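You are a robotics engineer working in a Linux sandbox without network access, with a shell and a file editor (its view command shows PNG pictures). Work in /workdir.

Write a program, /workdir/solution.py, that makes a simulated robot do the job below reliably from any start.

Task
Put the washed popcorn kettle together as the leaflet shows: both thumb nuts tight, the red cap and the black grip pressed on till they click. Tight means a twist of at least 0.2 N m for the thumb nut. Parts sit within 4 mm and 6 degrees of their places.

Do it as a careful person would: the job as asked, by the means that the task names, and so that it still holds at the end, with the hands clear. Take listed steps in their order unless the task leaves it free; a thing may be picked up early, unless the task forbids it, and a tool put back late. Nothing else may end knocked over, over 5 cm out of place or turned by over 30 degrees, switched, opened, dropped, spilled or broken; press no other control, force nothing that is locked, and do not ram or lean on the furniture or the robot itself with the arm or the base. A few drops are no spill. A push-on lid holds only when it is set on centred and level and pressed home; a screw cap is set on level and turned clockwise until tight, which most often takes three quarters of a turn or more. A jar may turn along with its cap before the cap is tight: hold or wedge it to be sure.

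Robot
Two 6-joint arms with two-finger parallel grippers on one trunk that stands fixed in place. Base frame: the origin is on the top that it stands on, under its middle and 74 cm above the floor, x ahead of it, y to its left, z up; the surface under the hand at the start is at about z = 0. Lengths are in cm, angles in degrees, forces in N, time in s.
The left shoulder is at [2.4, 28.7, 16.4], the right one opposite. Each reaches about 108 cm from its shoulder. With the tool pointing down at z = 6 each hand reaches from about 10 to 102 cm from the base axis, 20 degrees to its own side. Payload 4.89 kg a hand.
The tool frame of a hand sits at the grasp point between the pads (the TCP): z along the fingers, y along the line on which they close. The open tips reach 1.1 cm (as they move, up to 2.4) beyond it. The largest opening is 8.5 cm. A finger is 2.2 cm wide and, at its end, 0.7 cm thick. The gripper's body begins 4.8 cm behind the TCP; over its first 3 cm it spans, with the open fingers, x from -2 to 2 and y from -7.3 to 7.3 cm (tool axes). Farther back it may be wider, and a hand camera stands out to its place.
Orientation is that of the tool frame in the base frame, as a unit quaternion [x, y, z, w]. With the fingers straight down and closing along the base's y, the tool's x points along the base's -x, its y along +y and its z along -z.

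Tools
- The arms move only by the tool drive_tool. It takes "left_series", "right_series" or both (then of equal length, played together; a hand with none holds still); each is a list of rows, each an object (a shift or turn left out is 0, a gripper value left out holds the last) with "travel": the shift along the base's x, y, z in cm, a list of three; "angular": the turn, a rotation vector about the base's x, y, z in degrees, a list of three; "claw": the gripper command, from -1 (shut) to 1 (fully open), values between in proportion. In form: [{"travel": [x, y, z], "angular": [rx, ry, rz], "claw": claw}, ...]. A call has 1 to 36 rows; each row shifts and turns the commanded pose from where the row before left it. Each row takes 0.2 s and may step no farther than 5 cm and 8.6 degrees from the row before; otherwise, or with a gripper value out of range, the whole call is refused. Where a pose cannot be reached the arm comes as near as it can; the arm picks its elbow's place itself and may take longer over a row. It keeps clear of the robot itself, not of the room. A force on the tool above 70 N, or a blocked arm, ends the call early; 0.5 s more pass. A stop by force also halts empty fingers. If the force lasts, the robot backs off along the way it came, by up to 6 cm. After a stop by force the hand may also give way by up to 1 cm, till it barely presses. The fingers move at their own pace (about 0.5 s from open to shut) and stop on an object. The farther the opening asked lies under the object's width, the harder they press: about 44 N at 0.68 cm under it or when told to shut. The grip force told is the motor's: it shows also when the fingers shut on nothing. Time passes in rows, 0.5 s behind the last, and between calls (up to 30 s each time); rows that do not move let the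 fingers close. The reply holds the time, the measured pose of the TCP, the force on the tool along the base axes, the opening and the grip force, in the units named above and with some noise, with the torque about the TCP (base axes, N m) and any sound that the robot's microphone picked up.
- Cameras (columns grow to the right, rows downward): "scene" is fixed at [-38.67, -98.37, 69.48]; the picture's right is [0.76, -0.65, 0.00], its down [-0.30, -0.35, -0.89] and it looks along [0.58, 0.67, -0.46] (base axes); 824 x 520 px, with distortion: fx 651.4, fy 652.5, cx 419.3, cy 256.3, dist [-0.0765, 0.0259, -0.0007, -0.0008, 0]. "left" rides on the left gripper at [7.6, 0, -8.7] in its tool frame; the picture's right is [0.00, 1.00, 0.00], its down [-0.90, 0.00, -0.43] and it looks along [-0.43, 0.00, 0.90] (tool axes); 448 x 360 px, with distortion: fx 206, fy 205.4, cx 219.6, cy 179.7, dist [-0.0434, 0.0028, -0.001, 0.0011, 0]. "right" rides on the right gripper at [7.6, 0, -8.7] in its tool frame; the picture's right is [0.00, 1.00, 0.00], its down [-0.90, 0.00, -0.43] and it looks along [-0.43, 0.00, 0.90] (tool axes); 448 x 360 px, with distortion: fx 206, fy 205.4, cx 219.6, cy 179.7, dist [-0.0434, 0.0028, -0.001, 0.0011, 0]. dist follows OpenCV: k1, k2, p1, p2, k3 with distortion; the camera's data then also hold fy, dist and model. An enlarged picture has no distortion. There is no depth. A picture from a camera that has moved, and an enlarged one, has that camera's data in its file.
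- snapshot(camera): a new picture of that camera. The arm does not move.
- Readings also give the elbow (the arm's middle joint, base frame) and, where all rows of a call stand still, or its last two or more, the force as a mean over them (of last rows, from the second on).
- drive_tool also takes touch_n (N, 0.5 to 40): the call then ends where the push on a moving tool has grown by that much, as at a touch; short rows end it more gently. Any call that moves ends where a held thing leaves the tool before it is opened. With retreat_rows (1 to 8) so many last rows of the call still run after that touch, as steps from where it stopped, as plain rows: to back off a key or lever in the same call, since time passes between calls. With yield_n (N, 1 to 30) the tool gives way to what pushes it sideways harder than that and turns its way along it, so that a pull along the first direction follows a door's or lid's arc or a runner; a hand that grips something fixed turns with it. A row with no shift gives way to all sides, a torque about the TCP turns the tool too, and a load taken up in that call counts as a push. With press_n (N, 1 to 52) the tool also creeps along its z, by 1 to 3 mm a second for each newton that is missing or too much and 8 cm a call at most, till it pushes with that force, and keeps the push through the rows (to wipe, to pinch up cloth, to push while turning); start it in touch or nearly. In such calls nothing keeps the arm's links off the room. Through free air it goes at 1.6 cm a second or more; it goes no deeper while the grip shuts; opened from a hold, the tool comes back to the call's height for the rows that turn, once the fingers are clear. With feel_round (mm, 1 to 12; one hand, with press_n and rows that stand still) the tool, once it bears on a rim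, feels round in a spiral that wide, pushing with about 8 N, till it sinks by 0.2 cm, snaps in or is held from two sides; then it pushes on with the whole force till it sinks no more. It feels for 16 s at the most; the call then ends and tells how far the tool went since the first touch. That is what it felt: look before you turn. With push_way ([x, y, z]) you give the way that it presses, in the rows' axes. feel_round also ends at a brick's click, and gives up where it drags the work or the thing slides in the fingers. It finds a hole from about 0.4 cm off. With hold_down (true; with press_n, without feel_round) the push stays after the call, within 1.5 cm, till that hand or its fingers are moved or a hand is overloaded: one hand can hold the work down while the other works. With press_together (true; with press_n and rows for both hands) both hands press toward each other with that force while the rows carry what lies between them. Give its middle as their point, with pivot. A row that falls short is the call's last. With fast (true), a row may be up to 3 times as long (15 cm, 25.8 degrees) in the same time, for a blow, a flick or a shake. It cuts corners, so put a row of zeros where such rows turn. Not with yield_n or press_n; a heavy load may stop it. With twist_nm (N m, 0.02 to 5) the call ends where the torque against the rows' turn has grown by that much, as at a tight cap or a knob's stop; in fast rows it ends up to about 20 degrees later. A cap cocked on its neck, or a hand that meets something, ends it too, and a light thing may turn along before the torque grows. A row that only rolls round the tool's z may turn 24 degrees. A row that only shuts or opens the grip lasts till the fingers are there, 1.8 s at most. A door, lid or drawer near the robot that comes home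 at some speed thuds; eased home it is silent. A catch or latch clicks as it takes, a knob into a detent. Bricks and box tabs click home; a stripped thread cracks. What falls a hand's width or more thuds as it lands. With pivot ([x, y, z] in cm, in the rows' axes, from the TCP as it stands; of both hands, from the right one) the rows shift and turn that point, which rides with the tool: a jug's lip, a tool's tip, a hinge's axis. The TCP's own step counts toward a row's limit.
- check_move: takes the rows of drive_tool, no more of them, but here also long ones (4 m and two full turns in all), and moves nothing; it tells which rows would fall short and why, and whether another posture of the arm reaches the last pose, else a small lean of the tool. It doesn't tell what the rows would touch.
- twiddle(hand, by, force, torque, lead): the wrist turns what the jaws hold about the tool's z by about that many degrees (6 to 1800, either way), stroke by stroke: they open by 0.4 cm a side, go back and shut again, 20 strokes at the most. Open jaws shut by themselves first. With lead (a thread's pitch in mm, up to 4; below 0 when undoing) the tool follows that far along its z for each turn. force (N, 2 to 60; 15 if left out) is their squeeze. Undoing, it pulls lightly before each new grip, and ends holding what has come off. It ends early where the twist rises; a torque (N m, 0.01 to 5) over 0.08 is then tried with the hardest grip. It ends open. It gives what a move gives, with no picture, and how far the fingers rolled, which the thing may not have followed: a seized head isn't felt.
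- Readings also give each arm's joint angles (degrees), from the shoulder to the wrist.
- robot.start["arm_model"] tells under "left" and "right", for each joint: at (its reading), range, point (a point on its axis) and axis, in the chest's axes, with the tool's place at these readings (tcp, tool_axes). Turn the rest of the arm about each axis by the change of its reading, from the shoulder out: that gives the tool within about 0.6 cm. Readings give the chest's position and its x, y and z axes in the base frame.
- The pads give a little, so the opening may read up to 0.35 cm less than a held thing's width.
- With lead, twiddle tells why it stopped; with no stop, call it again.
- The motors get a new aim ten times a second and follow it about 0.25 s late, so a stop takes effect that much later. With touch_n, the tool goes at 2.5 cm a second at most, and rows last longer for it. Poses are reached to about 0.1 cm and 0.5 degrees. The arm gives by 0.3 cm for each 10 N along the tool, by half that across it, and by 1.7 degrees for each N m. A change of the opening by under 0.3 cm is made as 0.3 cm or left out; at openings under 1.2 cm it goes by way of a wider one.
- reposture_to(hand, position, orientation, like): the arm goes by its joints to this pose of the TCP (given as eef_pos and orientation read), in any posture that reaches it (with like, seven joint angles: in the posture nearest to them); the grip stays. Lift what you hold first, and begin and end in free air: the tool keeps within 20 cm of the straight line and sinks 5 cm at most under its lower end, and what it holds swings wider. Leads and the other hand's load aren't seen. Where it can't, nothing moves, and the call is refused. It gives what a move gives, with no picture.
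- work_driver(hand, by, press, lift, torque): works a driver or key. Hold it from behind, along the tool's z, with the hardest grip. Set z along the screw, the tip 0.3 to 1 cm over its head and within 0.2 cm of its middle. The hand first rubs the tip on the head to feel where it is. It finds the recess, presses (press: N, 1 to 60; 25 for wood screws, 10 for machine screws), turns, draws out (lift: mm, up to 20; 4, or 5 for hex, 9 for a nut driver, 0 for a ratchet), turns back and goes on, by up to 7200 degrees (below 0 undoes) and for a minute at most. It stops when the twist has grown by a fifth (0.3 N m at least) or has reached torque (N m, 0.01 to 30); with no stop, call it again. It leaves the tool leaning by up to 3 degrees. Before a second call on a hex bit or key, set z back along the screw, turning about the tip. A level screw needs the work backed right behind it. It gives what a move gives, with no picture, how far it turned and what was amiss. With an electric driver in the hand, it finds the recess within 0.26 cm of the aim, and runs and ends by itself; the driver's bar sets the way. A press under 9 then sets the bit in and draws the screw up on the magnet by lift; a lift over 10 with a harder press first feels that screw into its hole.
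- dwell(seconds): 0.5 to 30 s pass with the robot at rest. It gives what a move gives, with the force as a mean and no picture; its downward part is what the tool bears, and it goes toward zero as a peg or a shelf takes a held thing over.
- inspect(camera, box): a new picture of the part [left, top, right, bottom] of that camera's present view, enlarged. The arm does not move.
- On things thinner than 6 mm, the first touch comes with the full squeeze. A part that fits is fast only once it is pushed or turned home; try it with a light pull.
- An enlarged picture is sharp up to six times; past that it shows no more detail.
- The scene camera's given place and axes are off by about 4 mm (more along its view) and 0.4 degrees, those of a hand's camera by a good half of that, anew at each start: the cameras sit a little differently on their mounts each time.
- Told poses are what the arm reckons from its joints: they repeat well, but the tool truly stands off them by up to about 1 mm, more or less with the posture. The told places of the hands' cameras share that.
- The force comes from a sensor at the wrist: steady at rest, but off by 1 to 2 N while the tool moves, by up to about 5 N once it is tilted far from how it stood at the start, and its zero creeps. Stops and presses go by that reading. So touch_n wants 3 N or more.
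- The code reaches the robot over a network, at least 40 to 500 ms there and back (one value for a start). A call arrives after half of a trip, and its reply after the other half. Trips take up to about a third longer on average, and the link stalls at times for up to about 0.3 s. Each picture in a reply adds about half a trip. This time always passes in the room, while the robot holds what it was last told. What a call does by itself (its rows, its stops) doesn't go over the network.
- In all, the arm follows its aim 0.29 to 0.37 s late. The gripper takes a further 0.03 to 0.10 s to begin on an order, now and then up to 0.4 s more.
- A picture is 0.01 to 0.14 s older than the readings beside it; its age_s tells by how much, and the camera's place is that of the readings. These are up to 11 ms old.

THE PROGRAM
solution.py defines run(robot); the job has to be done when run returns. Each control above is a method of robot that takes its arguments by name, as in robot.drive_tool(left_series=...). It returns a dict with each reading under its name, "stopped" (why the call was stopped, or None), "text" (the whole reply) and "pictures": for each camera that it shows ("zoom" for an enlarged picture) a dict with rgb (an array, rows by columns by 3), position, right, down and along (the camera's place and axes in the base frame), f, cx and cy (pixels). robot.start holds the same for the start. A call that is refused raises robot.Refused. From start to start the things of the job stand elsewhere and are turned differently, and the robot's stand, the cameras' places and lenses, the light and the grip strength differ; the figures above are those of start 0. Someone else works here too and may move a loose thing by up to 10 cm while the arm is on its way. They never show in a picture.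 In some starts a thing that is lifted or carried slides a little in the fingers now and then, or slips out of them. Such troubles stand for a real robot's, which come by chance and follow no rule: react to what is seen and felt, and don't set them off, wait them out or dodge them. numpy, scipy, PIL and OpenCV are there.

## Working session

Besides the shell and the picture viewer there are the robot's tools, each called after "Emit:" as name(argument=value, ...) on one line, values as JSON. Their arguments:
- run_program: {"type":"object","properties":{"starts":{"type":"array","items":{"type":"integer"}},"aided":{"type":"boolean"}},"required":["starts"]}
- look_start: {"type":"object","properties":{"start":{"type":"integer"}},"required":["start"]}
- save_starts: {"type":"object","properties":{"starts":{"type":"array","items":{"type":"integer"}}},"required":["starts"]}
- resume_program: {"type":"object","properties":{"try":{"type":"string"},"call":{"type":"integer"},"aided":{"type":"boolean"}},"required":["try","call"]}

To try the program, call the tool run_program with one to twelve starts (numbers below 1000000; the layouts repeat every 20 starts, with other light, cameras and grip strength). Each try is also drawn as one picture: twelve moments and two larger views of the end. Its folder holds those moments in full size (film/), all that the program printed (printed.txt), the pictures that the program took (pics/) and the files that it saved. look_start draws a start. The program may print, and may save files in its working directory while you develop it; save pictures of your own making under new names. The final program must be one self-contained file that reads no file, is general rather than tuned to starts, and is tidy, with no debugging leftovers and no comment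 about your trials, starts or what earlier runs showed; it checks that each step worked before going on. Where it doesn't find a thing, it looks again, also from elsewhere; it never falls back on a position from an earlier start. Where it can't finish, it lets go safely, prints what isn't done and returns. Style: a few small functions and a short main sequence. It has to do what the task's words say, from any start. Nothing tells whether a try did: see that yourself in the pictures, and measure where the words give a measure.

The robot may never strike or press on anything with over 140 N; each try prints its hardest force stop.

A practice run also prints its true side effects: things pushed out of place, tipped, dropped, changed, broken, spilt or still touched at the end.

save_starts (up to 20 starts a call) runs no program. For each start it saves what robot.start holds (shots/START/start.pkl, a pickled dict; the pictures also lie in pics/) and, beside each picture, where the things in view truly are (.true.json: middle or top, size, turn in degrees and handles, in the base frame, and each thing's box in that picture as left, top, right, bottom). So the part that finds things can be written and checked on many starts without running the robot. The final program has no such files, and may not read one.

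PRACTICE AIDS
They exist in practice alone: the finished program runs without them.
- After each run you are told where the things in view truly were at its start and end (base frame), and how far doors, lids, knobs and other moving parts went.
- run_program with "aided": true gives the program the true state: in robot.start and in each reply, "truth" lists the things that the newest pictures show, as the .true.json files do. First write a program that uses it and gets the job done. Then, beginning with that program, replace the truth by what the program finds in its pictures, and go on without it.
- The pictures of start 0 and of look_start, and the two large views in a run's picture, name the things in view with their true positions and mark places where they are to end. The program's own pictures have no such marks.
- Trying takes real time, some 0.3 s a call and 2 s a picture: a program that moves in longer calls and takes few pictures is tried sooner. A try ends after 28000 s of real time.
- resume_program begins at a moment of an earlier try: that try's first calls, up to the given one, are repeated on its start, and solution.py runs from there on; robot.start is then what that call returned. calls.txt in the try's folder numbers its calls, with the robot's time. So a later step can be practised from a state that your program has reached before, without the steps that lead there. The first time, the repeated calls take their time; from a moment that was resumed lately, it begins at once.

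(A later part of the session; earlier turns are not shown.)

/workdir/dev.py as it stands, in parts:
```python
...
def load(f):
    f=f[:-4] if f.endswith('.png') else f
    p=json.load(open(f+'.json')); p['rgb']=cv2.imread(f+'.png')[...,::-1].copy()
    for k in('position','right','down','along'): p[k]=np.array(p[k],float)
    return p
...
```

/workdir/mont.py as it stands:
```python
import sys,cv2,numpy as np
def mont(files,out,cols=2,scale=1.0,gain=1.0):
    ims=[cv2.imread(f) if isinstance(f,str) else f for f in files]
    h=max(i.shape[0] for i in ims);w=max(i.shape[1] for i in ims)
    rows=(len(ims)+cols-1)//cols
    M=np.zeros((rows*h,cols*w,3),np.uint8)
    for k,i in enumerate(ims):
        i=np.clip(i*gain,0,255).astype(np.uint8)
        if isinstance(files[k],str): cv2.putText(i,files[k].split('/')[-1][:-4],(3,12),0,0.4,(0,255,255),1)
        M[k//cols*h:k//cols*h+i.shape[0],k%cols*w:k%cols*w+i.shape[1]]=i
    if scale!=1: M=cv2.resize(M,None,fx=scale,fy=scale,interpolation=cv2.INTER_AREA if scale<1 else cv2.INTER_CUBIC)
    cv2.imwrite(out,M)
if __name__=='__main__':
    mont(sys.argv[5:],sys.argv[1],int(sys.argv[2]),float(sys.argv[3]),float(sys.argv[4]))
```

View /tmp/a.png

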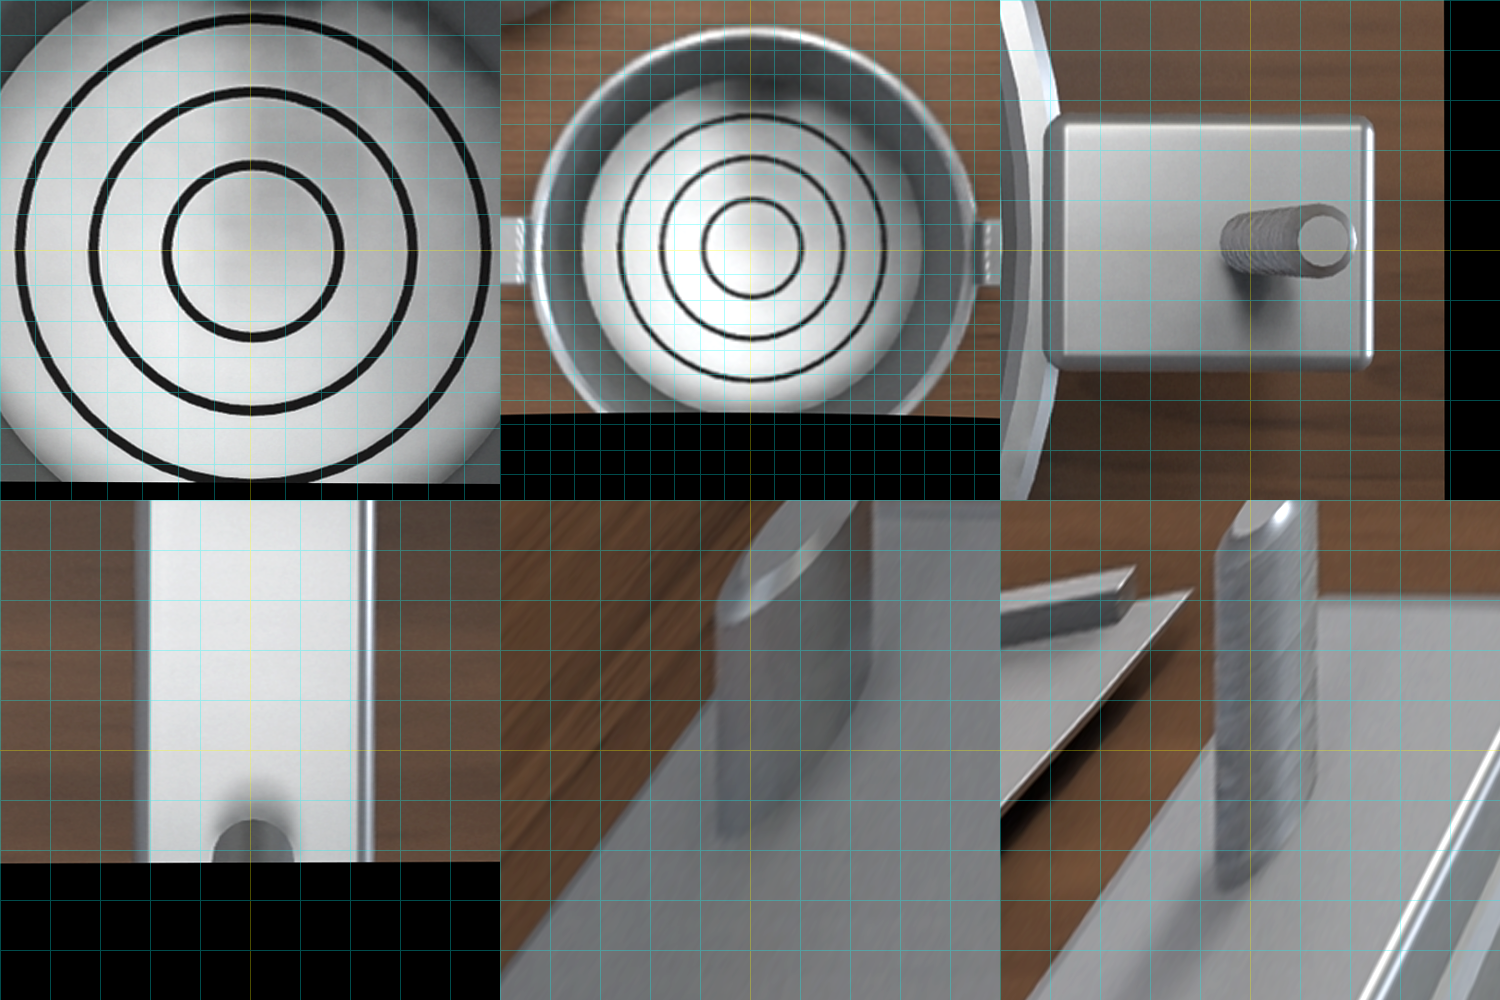

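```bash
mkdir -p /workdir/src; cd /workdir; cat > src/a_base.py <<'EOF'
import cv2
import numpy as np
from scipy.spatial.transform import Rotation

UP = np.array([0.0, 0.0, 1.0])


class Trouble(Exception):
    """A step did not work out."""


# ---------------------------------------------------------------- poses (4 x 4, cm and degrees)

def pose(place=(0, 0, 0), turn=(0, 0, 0)):
    result = np.eye(4)
    result[:3, :3] = Rotation.from_rotvec(turn, degrees=True).as_matrix()
    result[:3, 3] = place
    return result


def flat(x, y, z=0.0, yaw=0.0):
    return pose((x, y, z), (0, 0, yaw))


def shifted(frame, shift):
    return pose(shift) @ frame


def apply(frame, points):
    return np.asarray(points, float) @ frame[:3, :3].T + frame[:3, 3]


def yaw_of(frame):
    return np.degrees(np.arctan2(frame[1, 0], frame[0, 0]))


def tilt_of(frame):
    return np.degrees(np.arccos(np.clip(frame[2, 2], -1, 1)))


def wrap(angle, period=360):
    return (angle + period / 2) % period - period / 2


def step_between(a, b):
    """The shift and the turn, along the base's axes, that take pose a to pose b."""
    return b[:3, 3] - a[:3, 3], Rotation.from_matrix(b[:3, :3] @ a[:3, :3].T).as_rotvec(degrees=True)


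def apart(a, b):
    return np.linalg.norm(a[:2, 3] - b[:2, 3])


inv = np.linalg.inv
EOF
cat > src/c_vision.py <<'EOF'


# ---------------------------------------------------------------- pictures and outline fitting

class Picture:
    """A hand camera's picture, with the camera's calibrated pose and the hand that hides part of it."""

    def __init__(self, data, mount=np.eye(4), hand=()):
        self.data, self.rgb = data, data["rgb"]
        told = np.eye(4)
        told[:3] = np.column_stack([data[key] for key in ("right", "down", "along", "position")])
        self.pose = told @ mount
        self.colour = np.log(self.rgb.astype(np.float32) + 20)
        smooth = cv2.GaussianBlur(self.colour, (0, 0), 1.0)
        gx, gy = (cv2.Sobel(smooth, cv2.CV_32F, dx, 1 - dx, scale=1 / 8) for dx in (1, 0))
        gx, gy = (np.dstack([g.mean(2), 1.5 * (g[..., 0] - g[..., 2]), g[..., 0] - g[..., 1]]) for g in (gx, gy))
        self.edges = np.dstack([(gx * gx - gy * gy).sum(2), 2 * (gx * gy).sum(2), (gx * gx + gy * gy).sum(2)])
        self.grain = max(np.median(self.edges[..., 2]), 1e-5)
        self.clear = np.full(self.rgb.shape[:2], 1, np.float32)
        for corners in hand:
            self.hide(corners)

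    def hide(self, corners):
        uv = self.project(corners)
        uv = uv[np.abs(uv).max(1) < 2e4]
        if len(uv) > 2:
            cv2.fillConvexPoly(self.clear, cv2.convexHull(uv.astype(np.int32)), 0)

    def project(self, points, nudge=np.eye(4)):
        local = apply(inv(self.pose @ nudge), points)
        x, y = (local[..., i] / np.maximum(local[..., 2], 1e-3) for i in (0, 1))
        data = self.data
        if "dist" in data:
            k1, k2, p1, p2, k3 = data["dist"]
            r = np.minimum(x * x + y * y, 4)
            k = 1 + r * (k1 + r * (k2 + r * k3))
            x, y = x * k + 2 * p1 * x * y + p2 * (r + 2 * x * x), y * k + p1 * (r + 2 * y * y) + 2 * p2 * x * y
        return np.stack([data["cx"] + data["f"] * x, data["cy"] + data.get("fy", data["f"]) * y], -1)

    def sample(self, image, uv):
        uv = np.clip(uv, -9, 9999).astype(np.float32)
        return cv2.remap(image, uv[..., 0], uv[..., 1], cv2.INTER_LINEAR)

    def edge_energy(self, uv, normal):
        """How much more the colour changes across the outline than along it, in units of the grain."""
        edges = self.sample(self.edges, uv)
        nx, ny = normal[:, :1], normal[:, 1:]
        return np.maximum((nx * nx - ny * ny) * edges[..., 0] + 2 * nx * ny * edges[..., 1], 0) / self.grain

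    def pixels_per_cm(self, point):
        return self.data["f"] / max(apply(inv(self.pose), point)[2], 1.0)


def ring(radius, z, at=(0, 0), facing=None, span=(0, 360)):
    """Short strokes round a level circle; with an eye to face, only those on its near side."""
    angle = np.radians(np.linspace(*span, int(np.clip(radius * 40, 36, 90)), endpoint=False))
    out = np.column_stack([np.cos(angle), np.sin(angle), 0 * angle])
    points = np.array([*at, z]) + radius * out
    strokes = np.stack([points, points + 0.01 * np.cross(UP, out)], 1)
    if facing is None:
        return strokes
    sight = facing - points
    return strokes[(sight * out).sum(1) > 0.15 * np.linalg.norm(sight, axis=1)]


def line(start, end, spacing=0.2):
    start, way = np.array(start, float), np.subtract(end, start)
    length = np.linalg.norm(way)
    points = start + np.linspace(0.08, 0.92, max(int(length / spacing), 5))[:, None] * way
    return np.stack([points, points + 0.01 * way / length], 1)


def loop(corners, spacing=0.2):
    return np.vstack([line(a, b, spacing) for a, b in zip(corners, np.roll(corners, 1, 0))])


def flanks(radius, low, high, eye, at=(0, 0), top_radius=None):
    """The two sides of an upright cylinder as seen from the eye."""
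    x, y = eye[:2] - np.array(at)
    graze = np.arccos(min(radius / max(np.hypot(x, y), 1e-6), 1))
    sides = [np.array([np.cos(a), np.sin(a)]) for a in np.arctan2(y, x) + np.array([graze, -graze])]
    strokes = np.vstack([line((*(at + radius * s), low), (*(at + (top_radius or radius) * s), high), 0.1) for s in sides])
    return strokes if np.hypot(x, y) > 0.12 * abs(eye[2] - high) + radius else strokes[:0]


class Trace:
    """The strokes of an outline that one picture shows, with their normals in the picture."""

    def __init__(self, picture, outline, frame):
        strokes = np.vstack(outline(apply(inv(frame), picture.pose[:3, 3])))
        uv = picture.project(apply(frame, strokes))
        shown = picture.sample(picture.clear, uv[:, :1])[:, 0] > 0.99 if len(uv) else np.zeros(0, bool)
        along = uv[shown, 1] - uv[shown, 0]
        self.picture, self.points, self.uv = picture, strokes[shown, 0], uv[shown, 0]
        self.normal = along[:, ::-1] * [1, -1] / np.maximum(np.linalg.norm(along, axis=1, keepdims=True), 1e-9)
        self.scale = picture.pixels_per_cm(apply(frame, self.points.mean(0))) if shown.any() else 1.0

    def offset(self, frame, nudge=np.eye(4)):
        return ((self.picture.project(apply(frame, self.points), nudge) - self.uv) * self.normal).sum(1)

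    def nearest_edges(self, blur):
        """For each stroke: how far along its normal (pixels) the picture has an edge, and how surely."""
        steps = np.arange(-np.ceil(3 * blur) - 1, np.ceil(3 * blur) + 2)
        energy = self.picture.edge_energy(self.uv[:, None] + steps[:, None] * self.normal[:, None], self.normal)
        before, here, after = (np.sqrt(e) for e in (energy[:, :-2], energy[:, 1:-1], energy[:, 2:]))
        peak = (here > before) & (here >= after)
        where = steps[1:-1] + peak * 0.5 * (after - before) / np.maximum(2 * here - before - after, 1e-6)
        weight = peak * here ** 4 / (here ** 4 + 36) * np.exp(-0.5 * (where / blur) ** 2)
        total = (weight ** 2).sum(1) + 1e-9
        return (weight ** 2 * where).sum(1) / total, weight.max(1)


def traces_of(pictures, outline, frame):
    return [t for t in (Trace(p, outline, frame) for p in pictures) if len(t.points) > 3]


def slide(outline, pictures, frame, shifts):
    """Of the given shifts of a pose, the one that lays its outline best on the pictures' edges."""
    support = np.zeros(len(shifts))
    for trace in traces_of(pictures, outline, frame):
        uv = trace.picture.project(apply(frame, trace.points)[:, None] + shifts)
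        energy = trace.picture.edge_energy(uv, trace.normal)
        support += (energy / (energy + 8)).sum(0)
    return shifted(frame, shifts[support.argmax()])


def spread(reach, step, axes=((1, 0, 0), (0, 1, 0))):
    marks = np.arange(-reach, reach + step / 2, step)
    return np.stack(np.meshgrid(marks, marks), -1).reshape(-1, 2) @ np.array(axes, float)


def fit(outline, pictures, frame, play, blurs=(0.12, 0.06, 0.03, 0.015), mount_play=np.zeros(6)):
    """Move a pose, within its play (three shifts, three turns), till its outline lies on the pictures' edges.

    With mount_play the pictures' camera is corrected too. Returns the pose and the share of the outline found.
    """
    play = np.concatenate([play, mount_play]).astype(float)
    free = np.flatnonzero(play)
    moved, found = np.zeros(12), 0.0
    for blur in np.repeat(blurs, 3):
        traces = traces_of(pictures, outline, frame)
        if not traces:
            return frame, 0.0
        matrix, target, sure = np.diag(play[free] ** -2), -moved[free] * play[free] ** -2, []
        probes = np.eye(12)[free] * 0.01
        for trace in traces:
            width = max(blur * trace.scale, 1.2)
            where, weight = trace.nearest_edges(width)
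            slope = np.column_stack([trace.offset(frame @ pose(p[:3], p[3:6]), pose(p[6:9], p[9:])) / 0.01 for p in probes])
            matrix += (slope.T * weight) @ slope / (2 * width) ** 2
            target += (slope.T * weight) @ where / (2 * width) ** 2
            sure.append(weight)
        step = np.zeros(12)
        step[free] = np.linalg.solve(matrix, target)
        moved += step
        frame = frame @ pose(step[:3], step[3:6])
        for picture in pictures:
            picture.pose = picture.pose @ pose(step[6:9], step[9:])
        found = np.mean(np.concatenate(sure) > 0.3)
    return frame, found
EOF
cat > devv.py <<'EOF'
import glob
exec(''.join(open(f).read() for f in sorted(glob.glob('/workdir/src/[a-e]_*.py'))))
from mont import mont
import pickle,json
def draw(pic,outline,frame,k=1,gain=1.3):
    im=np.clip(pic.rgb[...,::-1]*float(gain),0,255).astype(np.uint8).copy()
    im=(im*(0.6+0.4*pic.clear[...,None])).astype(np.uint8)
    im=cv2.resize(im,None,fx=k,fy=k,interpolation=cv2.INTER_CUBIC)
    for t in traces_of([pic],outline,frame):
        wh,w=t.nearest_edges(max(1.2,.015*t.scale))
        for uv,s in zip(t.uv,w): cv2.circle(im,tuple(int(x) for x in np.round(((uv+.5)*k-.5)*8)),6,(0,255,0) if s>.3 else (255,0,255),-1,cv2.LINE_AA,3)
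    return im
def fitdims(make,dims,pics,frame,play,mount_play=np.zeros(6),blurs=(.12,.06,.03,.015,.015)):
    "dev: alternate-free joint fit of pose, mount and dims"
    dims=np.array(dims,float); play=np.concatenate([play,mount_play,np.full(len(dims),.5)]); free=np.flatnonzero(play); mount=np.eye(4)
    for blur in np.repeat(blurs,3):
        A=np.diag(play[free]**-2.); b=np.zeros(len(free)); res=[]
        for pic in pics:
            eye=apply(inv(frame),pic.pose[:3,3]); t=Trace(pic,make(dims),frame)
            if len(t.points)<4: continue
            S=np.vstack(make(dims)(eye))[:,0]; idx=[np.abs(S-p).sum(1).argmin() for p in t.points]
            w=max(blur*t.scale,1.2); wh,wt=t.nearest_edges(w); J=[]
            for i in free:
                p=np.zeros(len(play)); p[i]=1e-4
                S2=np.vstack(make(dims+p[12:])(eye))[:,0] if i>=12 else S
                if len(S2)!=len(S): S2=S
                J.append(((pic.project(apply(frame@pose(p[:3],p[3:6]),S2[idx]),pose(p[6:9],p[9:12]))-t.uv)*t.normal).sum(1)/1e-4)
            J=np.array(J).T; A+=(J.T*wt)@J/(2*w)**2; b+=(J.T*wt)@wh/(2*w)**2; res.append(np.sqrt((wt*wh**2).sum()/wt.sum())/t.scale)
        st=np.zeros(len(play)); st[free]=np.linalg.solve(A,b)
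        frame=frame@pose(st[:3],st[3:6]); dims=dims+st[12:]; mount=mount@pose(st[6:9],st[9:12])
        for pic in pics: pic.pose=pic.pose@pose(st[6:9],st[9:12])
    return frame,dims,mount,np.array(res)
def six(T): return np.concatenate([T[:3,3],Rotation.from_matrix(T[:3,:3]).as_rotvec(degrees=True)]).round(3)
np.set_printoptions(suppress=True,linewidth=170,precision=3)
EOF
cat > /tmp/t.py <<'EOF'
import sys; sys.path.insert(0,'/workdir')
from devv import *
make=lambda d:lambda eye:[ring(d[i]+s*d[3],d[4]) for i in range(3) for s in(-1,1)]
for run in('40','45'):
  for side in('right','left'):
    K,o=pickle.load(open(f'/workdir/runs/012_start{run}/{side}.pkl','rb'))
    pics=[Picture(p) for p in o[1::5]]
    T=flat(*K)
    # coarse: dark centre lines
    T,f=fit(make([2.4,4.4,6.4,0.13,2.0]),pics,T,[1,1,1,0,0,0],(.5,.3,.2),[.3,.3,.3,.3,.3,.3])
    T[2,3]=0
    T,d,m,res=fitdims(make,[2.4,4.4,6.4,.13,2.0],pics,T,[1,1,0,0,0,0],[.3,.3,.3,.3,.3,.3],(.3,.12,.06,.03,.015))
    print(run,side,six(T)[:3]-K,d,six(inv(Picture(o[1]).pose)@pics[0].pose),res)
EOF
python3 /tmp/t.py
```

```text
40 right [-0.008  0.022  0.   ] [2.342 4.337 6.331 0.129 3.156] [ 0.074  0.317 -0.748 -0.081  0.188 -0.284] [0.012 0.006 0.007 0.009 0.01  0.01 ]
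40 left [-0.025  0.011  0.   ] [2.347 4.345 6.343 0.119 1.675] [-0.054 -0.273  0.662 -0.134  0.088 -0.215] [0.012 0.011 0.009 0.008 0.01  0.008]
45 right [-0.063  0.02   0.   ] [2.338 4.329 6.319 0.127 1.152] [-0.06  -0.55   1.379  0.07   0.07   0.053] [0.011 0.008 0.008 0.01  0.01  0.01 ]
45 left [-0.067  0.021  0.   ] [2.344 4.34  6.335 0.12  2.483] [-0.062 -0.    -0.085  0.108 -0.13   0.052] [0.008 0.006 0.007 0.007 0.009 0.008]
```

```bash
cd /workdir && ls && cat src/a_base.py && cat src/c_vision.py
```

```text
dev.py
devv.py
kin.py
layouts.json
lib0.py
mklay.py
mont.py
pics
runs
shots
solution.py
src
start0
import cv2
import numpy as np
from scipy.spatial.transform import Rotation

UP = np.array([0.0, 0.0, 1.0])


class Trouble(Exception):
    """A step did not work out."""


# ---------------------------------------------------------------- poses (4 x 4, cm and degrees)

def pose(place=(0, 0, 0), turn=(0, 0, 0)):
    result = np.eye(4)
    result[:3, :3] = Rotation.from_rotvec(turn, degrees=True).as_matrix()
    result[:3, 3] = place
    return result


def flat(x, y, z=0.0, yaw=0.0):
    return pose((x, y, z), (0, 0, yaw))


def shifted(frame, shift):
    return pose(shift) @ frame


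def apply(frame, points):
    return np.asarray(points, float) @ frame[:3, :3].T + frame[:3, 3]


def yaw_of(frame):
    return np.degrees(np.arctan2(frame[1, 0], frame[0, 0]))


def tilt_of(frame):
    return np.degrees(np.arccos(np.clip(frame[2, 2], -1, 1)))


def wrap(angle, period=360):
    return (angle + period / 2) % period - period / 2


def step_between(a, b):
    """The shift and the turn, along the base's axes, that take pose a to pose b."""
    return b[:3, 3] - a[:3, 3], Rotation.from_matrix(b[:3, :3] @ a[:3, :3].T).as_rotvec(degrees=True)


def apart(a, b):
    return np.linalg.norm(a[:2, 3] - b[:2, 3])


inv = np.linalg.inv


# ---------------------------------------------------------------- pictures and outline fitting

class Picture:
    """A hand camera's picture, with the camera's calibrated pose and the hand that hides part of it."""

    def __init__(self, data, mount=np.eye(4), hand=()):
        self.data, self.rgb = data, data["rgb"]
        told = np.eye(4)
        told[:3] = np.column_stack([data[key] for key in ("right", "down", "along", "position")])
        self.pose = told @ mount
        self.colour = np.log(self.rgb.astype(np.float32) + 20)
        smooth = cv2.GaussianBlur(self.colour, (0, 0), 1.0)
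        gx, gy = (cv2.Sobel(smooth, cv2.CV_32F, dx, 1 - dx, scale=1 / 8) for dx in (1, 0))
        gx, gy = (np.dstack([g.mean(2), 1.5 * (g[..., 0] - g[..., 2]), g[..., 0] - g[..., 1]]) for g in (gx, gy))
        self.edges = np.dstack([(gx * gx - gy * gy).sum(2), 2 * (gx * gy).sum(2), (gx * gx + gy * gy).sum(2)])
        self.grain = max(np.median(self.edges[..., 2]), 1e-5)
        self.clear = np.full(self.rgb.shape[:2], 1, np.float32)
        for corners in hand:
            self.hide(corners)

    def hide(self, corners):
        uv = self.project(corners)
        uv = uv[np.abs(uv).max(1) < 2e4]
        if len(uv) > 2:
            cv2.fillConvexPoly(self.clear, cv2.convexHull(uv.astype(np.int32)), 0)

    def project(self, points, nudge=np.eye(4)):
        local = apply(inv(self.pose @ nudge), points)
        x, y = (local[..., i] / np.maximum(local[..., 2], 1e-3) for i in (0, 1))
        data = self.data
        if "dist" in data:
            k1, k2, p1, p2, k3 = data["dist"]
            r = np.minimum(x * x + y * y, 4)
            x, y = x * k + 2 * p1 * x * y + p2 * (r + 2 * x * x), y * k + p1 * (r + 2 * y * y) + 2 * p2 * x * y
        return np.stack([data["cx"] + data["f"] * x, data["cy"] + data.get("fy", data["f"]) * y], -1)

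    def sample(self, image, uv):
        uv = np.clip(uv, -9, 9999).astype(np.float32)
        return cv2.remap(image, uv[..., 0], uv[..., 1], cv2.INTER_LINEAR)

    def edge_energy(self, uv, normal):
        """How much more the colour changes across the outline than along it, in units of the grain."""
        edges = self.sample(self.edges, uv)
        nx, ny = normal[:, :1], normal[:, 1:]
        return np.maximum((nx * nx - ny * ny) * edges[..., 0] + 2 * nx * ny * edges[..., 1], 0) / self.grain

    def pixels_per_cm(self, point):
        return self.data["f"] / max(apply(inv(self.pose), point)[2], 1.0)


def ring(radius, z, at=(0, 0), facing=None, span=(0, 360)):
    """Short strokes round a level circle; with an eye to face, only those on its near side."""
    angle = np.radians(np.linspace(*span, int(np.clip(radius * 40, 36, 90)), endpoint=False))
    out = np.column_stack([np.cos(angle), np.sin(angle), 0 * angle])
    points = np.array([*at, z]) + radius * out
    strokes = np.stack([points, points + 0.01 * np.cross(UP, out)], 1)
    if facing is None:
        return strokes
    sight = facing - points
    return strokes[(sight * out).sum(1) > 0.15 * np.linalg.norm(sight, axis=1)]


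def line(start, end, spacing=0.2):
    start, way = np.array(start, float), np.subtract(end, start)
    length = np.linalg.norm(way)
    points = start + np.linspace(0.08, 0.92, max(int(length / spacing), 5))[:, None] * way
    return np.stack([points, points + 0.01 * way / length], 1)


def loop(corners, spacing=0.2):
    return np.vstack([line(a, b, spacing) for a, b in zip(corners, np.roll(corners, 1, 0))])


def flanks(radius, low, high, eye, at=(0, 0), top_radius=None):
    """The two sides of an upright cylinder as seen from the eye."""
    x, y = eye[:2] - np.array(at)
    graze = np.arccos(min(radius / max(np.hypot(x, y), 1e-6), 1))
    sides = [np.array([np.cos(a), np.sin(a)]) for a in np.arctan2(y, x) + np.array([graze, -graze])]
    strokes = np.vstack([line((*(at + radius * s), low), (*(at + (top_radius or radius) * s), high), 0.1) for s in sides])
    return strokes if np.hypot(x, y) > 0.12 * abs(eye[2] - high) + radius else strokes[:0]


class Trace:
    """The strokes of an outline that one picture shows, with their normals in the picture."""

    def __init__(self, picture, outline, frame):
        strokes = np.vstack(outline(apply(inv(frame), picture.pose[:3, 3])))
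        uv = picture.project(apply(frame, strokes))
        shown = picture.sample(picture.clear, uv[:, :1])[:, 0] > 0.99 if len(uv) else np.zeros(0, bool)
        along = uv[shown, 1] - uv[shown, 0]
        self.picture, self.points, self.uv = picture, strokes[shown, 0], uv[shown, 0]
        self.normal = along[:, ::-1] * [1, -1] / np.maximum(np.linalg.norm(along, axis=1, keepdims=True), 1e-9)
        self.scale = picture.pixels_per_cm(apply(frame, self.points.mean(0))) if shown.any() else 1.0

    def offset(self, frame, nudge=np.eye(4)):
        return ((self.picture.project(apply(frame, self.points), nudge) - self.uv) * self.normal).sum(1)

    def nearest_edges(self, blur):
        """For each stroke: how far along its normal (pixels) the picture has an edge, and how surely."""
        steps = np.arange(-np.ceil(3 * blur) - 1, np.ceil(3 * blur) + 2)
        energy = self.picture.edge_energy(self.uv[:, None] + steps[:, None] * self.normal[:, None], self.normal)
        before, here, after = (np.sqrt(e) for e in (energy[:, :-2], energy[:, 1:-1], energy[:, 2:]))
        peak = (here > before) & (here >= after)
        where = steps[1:-1] + peak * 0.5 * (after - before) / np.maximum(2 * here - before - after, 1e-6)
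        weight = peak * here ** 4 / (here ** 4 + 36) * np.exp(-0.5 * (where / blur) ** 2)
        total = (weight ** 2).sum(1) + 1e-9
        return (weight ** 2 * where).sum(1) / total, weight.max(1)


def traces_of(pictures, outline, frame):
    return [t for t in (Trace(p, outline, frame) for p in pictures) if len(t.points) > 3]


def slide(outline, pictures, frame, shifts):
    """Of the given shifts of a pose, the one that lays its outline best on the pictures' edges."""
    support = np.zeros(len(shifts))
    for trace in traces_of(pictures, outline, frame):
        uv = trace.picture.project(apply(frame, trace.points)[:, None] + shifts)
        energy = trace.picture.edge_energy(uv, trace.normal)
        support += (energy / (energy + 8)).sum(0)
    return shifted(frame, shifts[support.argmax()])


def spread(reach, step, axes=((1, 0, 0), (0, 1, 0))):
    marks = np.arange(-reach, reach + step / 2, step)
    return np.stack(np.meshgrid(marks, marks), -1).reshape(-1, 2) @ np.array(axes, float)


def fit(outline, pictures, frame, play, blurs=(0.12, 0.06, 0.03, 0.015), mount_play=np.zeros(6)):
    """Move a pose, within its play (three shifts, three turns), till its outline lies on the pictures' edges.

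    With mount_play the pictures' camera is corrected too. Returns the pose and the share of the outline found.
    """
    play = np.concatenate([play, mount_play]).astype(float)
    free = np.flatnonzero(play)
    moved, found = np.zeros(12), 0.0
    for blur in np.repeat(blurs, 3):
        traces = traces_of(pictures, outline, frame)
        if not traces:
            return frame, 0.0
        matrix, target, sure = np.diag(play[free] ** -2), -moved[free] * play[free] ** -2, []
        probes = np.eye(12)[free] * 0.01
        for trace in traces:
            width = max(blur * trace.scale, 1.2)
            where, weight = trace.nearest_edges(width)
            slope = np.column_stack([trace.offset(frame @ pose(p[:3], p[3:6]), pose(p[6:9], p[9:])) / 0.01 for p in probes])
            matrix += (slope.T * weight) @ slope / (2 * width) ** 2
            target += (slope.T * weight) @ where / (2 * width) ** 2
            sure.append(weight)
        step = np.zeros(12)
        step[free] = np.linalg.solve(matrix, target)
        moved += step
        frame = frame @ pose(step[:3], step[3:6])
        for picture in pictures:
            picture.pose = picture.pose @ pose(step[6:9], step[9:])
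        found = np.mean(np.concatenate(sure) > 0.3)
    return frame, found
```

```bash
cd /workdir && cat kin.py && cat lib0.py && cat devv.py && cat dev.py && cat mont.py
```

```text
import numpy as np
from scipy.spatial.transform import Rotation as Rot
UP=np.array([0,0,1.])
SH=np.array([6,-42,16.4]); A2,A3,D4,D5,D6=42.5,39.25,13.4,10.0,24.2
LO=np.array([-170,-95,2,-66,-170,-175.]); HI=np.array([170,112,164,273,170,175.])
def frames(q):
    q=np.radians(np.atleast_2d(q)); c,s=np.cos,np.sin
    h,a,b,w,v,r=[q[:,i:i+1] for i in range(6)]
    e=np.hstack([c(h),s(h),0*h]); n=np.cross(UP,e); phi=a+b-w
    elbow=SH+A2*(s(a)*e+c(a)*UP); wrist=elbow+A3*(s(a+b)*e+c(a+b)*UP)
    d=c(phi)*e-s(phi)*UP; t=s(v)*(-s(phi)*e-c(phi)*UP)+c(v)*n
    x=-c(r)*d-s(r)*np.cross(t,d)
    p=wrist+D4*n+D5*d+D6*t
    return n,elbow,wrist,d,p,np.stack([x,np.cross(t,x),t],-1)
def ik(p,R,back=False,flip=False):
    p=np.atleast_2d(p); R=R.reshape(-1,3,3); t,x=R[:,:,2],R[:,:,0]
    W=p-D6*t-SH
    with np.errstate(invalid='ignore'):
        o=np.arcsin(D4/np.hypot(W[:,0],W[:,1])); h=np.arctan2(W[:,1],W[:,0])-(np.pi-o if back else o)
        e=np.stack([np.cos(h),np.sin(h),0*h],1); n=np.cross(UP,e); dot=lambda a,b:(a*b).sum(1)
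        v=np.arccos(np.clip(dot(t,n),-1,1))*(-1 if flip else 1)
        phi=np.arctan2(-dot(t,e)*np.sign(v),-t[:,2]*np.sign(v))
        d=np.cos(phi)[:,None]*e-np.sin(phi)[:,None]*UP
        w=W-D5*d; u,z=dot(w,e),w[:,2]
        b=np.arccos((u*u+z*z-A2**2-A3**2)/(2*A2*A3))
        a=np.arctan2(u,z)-np.arctan2(A3*np.sin(b),A2+A3*np.cos(b))
        r=np.arctan2(-dot(x,np.cross(t,d)),-dot(x,d))
    q=np.degrees(np.stack([h,a,b,a+b-phi,v,r],1))
    mid=(LO+HI)/2
    return (q-mid+180)%360-180+mid
M=np.diag([1,-1,1.])
def caps(q):
    n,el,wr,d,p,R=frames(q); S=SH+0*n; x,y,t=R[:,:,0],R[:,:,1],R[:,:,2]; W=wr+D4*n+D5*d
    up=(el-S)/A2; fo=(wr-el)/A3
    return dict(base=(S-16*UP,S-14*UP,7.5),shoulder=(S-10*UP,S+2*UP,6),lift=(S+3.8*n,S+15.8*n,6),upper=(S+13.8*n,S+13.8*n+40*up,5),
      elbow=(el+2.7*n,el+14.7*n,5.5),fore=(el+.7*n+fo,wr+.7*n,3.8),w1=(wr-1.3*n,wr+12.7*n,4),w2=(W-11*d,W+d,4),w3=(W-2*t,W+6*t,4),
      body=(p-16*t,p-10*t,4),cam=(p+8.3*x-9.9*t,p+4*x-11.5*t,1.8),box=(p-3.5*x-10*t,p-3.5*x-10.5*t,2.4),knuckle=(p-5.5*t-5*y,p-5.5*t+5*y,2.3),
      f1=(p+4.9*y-4*t,p+4.6*y+.3*t,1.2),f2=(p-4.9*y-4*t,p-4.6*y+.3*t,1.2))
def segd(a,b):
    s=np.linspace(0,1,40)[:,None,None]; P=a[0]+s*(a[1]-a[0]); v=b[1]-b[0]
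    k=np.clip(((P-b[0])*v).sum(-1)/(v*v).sum(-1),0,1)
    return np.linalg.norm(P-b[0]-k[...,None]*v,axis=-1).min(0)-a[2]-b[2]
import numpy as np, cv2, pickle
from scipy.spatial.transform import Rotation as Rot
DOWN=Rot.from_quat([0,1,0,0])
def yawed(yaw,tilt=0):
    return Rot.from_euler('z',yaw,degrees=True)*Rot.from_euler('y',tilt,degrees=True)*DOWN
class Arm:
    def __init__(s,robot,side):
        s.robot,s.side=robot,side; s.take(robot.start)
    def take(s,r):
        s.r=r; s.p=np.array(r[s.side+'_eef_pos'],float); s.R=Rot.from_quat(r[s.side+'_orientation'])
        s.w=r[s.side+'_width']; s.f=np.array(r[s.side+'_force']); s.q=r[s.side+'_joint angles']
        return r
    def drive(s,rows,**k):
        return s.take(s.robot.drive_tool(**{s.side+'_series':rows},**k))
    def rows(s,p,R=None,step=4,ang=8,claw=None):
        d=np.array(p,float)-s.p
        rv=np.zeros(3) if R is None else (R*s.R.inv()).as_rotvec(degrees=True)
        n=max(1,int(np.ceil(max(np.linalg.norm(d)/step,np.linalg.norm(rv)/ang))))
        row={'travel':list(map(float,d/n)),'angular':list(map(float,rv/n))}
        if claw is not None: row['claw']=claw
        return [row]*n
    def go(s,p,R=None,step=4,ang=8,claw=None,**k):
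        rows=s.rows(p,R,step,ang,claw)
        for i in range(0,len(rows),36):
            r=s.drive(rows[i:i+36],**k)
            if r['stopped']: print('STOP',r['stopped']); break
        return r
    def snap(s): return s.robot.snapshot(camera=s.side)
    def zoom(s,box): return s.robot.inspect(camera=s.side,box=box)
    def cam(s):
        return s.p+s.R.apply([7.6,0,-8.7]), s.R.apply([[0,1,0],[-.9026,0,-.4305],[-.4305,0,.9026]])
    def zoom_at(s,P,z=4):
        c,A=s.cam(); v=A@(np.array(P)-c); u=219.6+206*v[0]/v[2]; w=179.7+206*v[1]/v[2]
        u=np.clip(u,224/z,448-224/z); w=np.clip(w,180/z,360-180/z)
        return s.zoom([int(u-224/z),int(w-180/z),int(u+224/z),int(w+180/z)])

def scene_zoom(robot,P,z=6):
    p=robot.start['pictures']['scene']; v=np.array([p['right'],p['down'],p['along']])@(np.array(P)-p['position'])
    u=p['cx']+p['f']*v[0]/v[2]; w=p['cy']+p['f']*v[1]/v[2]
    u=np.clip(u,412/z,824-412/z); w=np.clip(w,260/z,520-260/z)
    return robot.inspect(camera='scene',box=[int(u-412/z),int(w-260/z),int(u+412/z),int(w+260/z)])
import glob
exec(''.join(open(f).read() for f in sorted(glob.glob('/workdir/src/[a-e]_*.py'))))
from mont import mont
import pickle,json
def draw(pic,outline,frame,k=1,gain=1.3):
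    im=np.clip(pic.rgb[...,::-1]*float(gain),0,255).astype(np.uint8).copy()
    im=(im*(0.6+0.4*pic.clear[...,None])).astype(np.uint8)
    im=cv2.resize(im,None,fx=k,fy=k,interpolation=cv2.INTER_CUBIC)
    for t in traces_of([pic],outline,frame):
        wh,w=t.nearest_edges(max(1.2,.015*t.scale))
        for uv,s in zip(t.uv,w): cv2.circle(im,tuple(int(x) for x in np.round(((uv+.5)*k-.5)*8)),6,(0,255,0) if s>.3 else (255,0,255),-1,cv2.LINE_AA,3)
    return im
def fitdims(make,dims,pics,frame,play,mount_play=np.zeros(6),blurs=(.12,.06,.03,.015,.015)):
    "dev: alternate-free joint fit of pose, mount and dims"
    dims=np.array(dims,float); play=np.concatenate([play,mount_play,np.full(len(dims),.5)]); free=np.flatnonzero(play); mount=np.eye(4)
    for blur in np.repeat(blurs,3):
        A=np.diag(play[free]**-2.); b=np.zeros(len(free)); res=[]
        for pic in pics:
            eye=apply(inv(frame),pic.pose[:3,3]); t=Trace(pic,make(dims),frame)
            if len(t.points)<4: continue
            S=np.vstack(make(dims)(eye))[:,0]; idx=[np.abs(S-p).sum(1).argmin() for p in t.points]
            w=max(blur*t.scale,1.2); wh,wt=t.nearest_edges(w); J=[]
            for i in free:
                p=np.zeros(len(play)); p[i]=1e-4
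                S2=np.vstack(make(dims+p[12:])(eye))[:,0] if i>=12 else S
                if len(S2)!=len(S): S2=S
                J.append(((pic.project(apply(frame@pose(p[:3],p[3:6]),S2[idx]),pose(p[6:9],p[9:12]))-t.uv)*t.normal).sum(1)/1e-4)
            J=np.array(J).T; A+=(J.T*wt)@J/(2*w)**2; b+=(J.T*wt)@wh/(2*w)**2; res.append(np.sqrt((wt*wh**2).sum()/wt.sum())/t.scale)
        st=np.zeros(len(play)); st[free]=np.linalg.solve(A,b)
        frame=frame@pose(st[:3],st[3:6]); dims=dims+st[12:]; mount=mount@pose(st[6:9],st[9:12])
        for pic in pics: pic.pose=pic.pose@pose(st[6:9],st[9:12])
    return frame,dims,mount,np.array(res)
def six(T): return np.concatenate([T[:3,3],Rotation.from_matrix(T[:3,:3]).as_rotvec(degrees=True)]).round(3)
np.set_printoptions(suppress=True,linewidth=170,precision=3)
import json,cv2,numpy as np
def load(f):
    f=f[:-4] if f.endswith('.png') else f
    p=json.load(open(f+'.json')); p['rgb']=cv2.imread(f+'.png')[...,::-1].copy()
    for k in('position','right','down','along'): p[k]=np.array(p[k],float)
    return p
def proj(p,P):
    v=(np.asarray(P,float)-p['position'])@np.array([p['right'],p['down'],p['along']]).T
    x,y=v[...,0]/v[...,2],v[...,1]/v[...,2]
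    if 'dist' in p:
        k1,k2,p1,p2,k3=p['dist']; r=x*x+y*y; k=1+k1*r+k2*r*r
        x,y=x*k+2*p1*x*y+p2*(r+2*x*x),y*k+p1*(r+2*y*y)+2*p2*x*y
    o=np.stack([p['cx']+p['f']*x,p['cy']+p.get('fy',p['f'])*y],-1)
    o[v[...,2]<=0.1]=-1e4
    return o
def ray(p,u,v):
    K=np.array([[p['f'],0,p['cx']],[0,p.get('fy',p['f']),p['cy']],[0,0,1]])
    x,y=cv2.undistortPoints(np.array([[[u,v]]],float),K,np.array(p.get('dist',[0]*5),float))[0,0]
    return x*p['right']+y*p['down']+p['along']
def onz(p,u,v,z):
    d=ray(p,u,v); return p['position']+d*(z-p['position'][2])/d[2]
def plane(p,o,a,b,half,res,grid=1.0,gain=1.2):
    n=int(2*half/res); g=(np.arange(n)-n/2+.5)*res
    P=np.array(o,float)+g[None,:,None]*np.array(a,float)+g[:,None,None]*np.array(b,float)
    m=proj(p,P).astype(np.float32)
    im=cv2.remap(p['rgb'][...,::-1],m[...,0],m[...,1],cv2.INTER_CUBIC)
    im=np.clip(im*float(gain),0,255).astype(np.uint8)
    if grid:
        ov=im.copy()
        for t in np.arange(-np.floor(half/grid)*grid,half,grid):
            k=int(round(t/res+n/2-.5)); c=(0,255,255) if abs(t)<1e-6 else (255,255,0)
            cv2.line(ov,(k,0),(k,n),c,1); cv2.line(ov,(0,k),(n,k),c,1)
        im=cv2.addWeighted(im,.7,ov,.3,0)
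    return im
def top(p,c,half,res,grid=1.0,gain=1.2): return plane(p,c,[0,-1,0],[-1,0,0],half,res,grid,gain)
import sys,cv2,numpy as np
def mont(files,out,cols=2,scale=1.0,gain=1.0):
    ims=[cv2.imread(f) if isinstance(f,str) else f for f in files]
    h=max(i.shape[0] for i in ims);w=max(i.shape[1] for i in ims)
    rows=(len(ims)+cols-1)//cols
    M=np.zeros((rows*h,cols*w,3),np.uint8)
    for k,i in enumerate(ims):
        i=np.clip(i*gain,0,255).astype(np.uint8)
        if isinstance(files[k],str): cv2.putText(i,files[k].split('/')[-1][:-4],(3,12),0,0.4,(0,255,255),1)
        M[k//cols*h:k//cols*h+i.shape[0],k%cols*w:k%cols*w+i.shape[1]]=i
    if scale!=1: M=cv2.resize(M,None,fx=scale,fy=scale,interpolation=cv2.INTER_AREA if scale<1 else cv2.INTER_CUBIC)
    cv2.imwrite(out,M)
if __name__=='__main__':
    mont(sys.argv[5:],sys.argv[1],int(sys.argv[2]),float(sys.argv[3]),float(sys.argv[4]))
```

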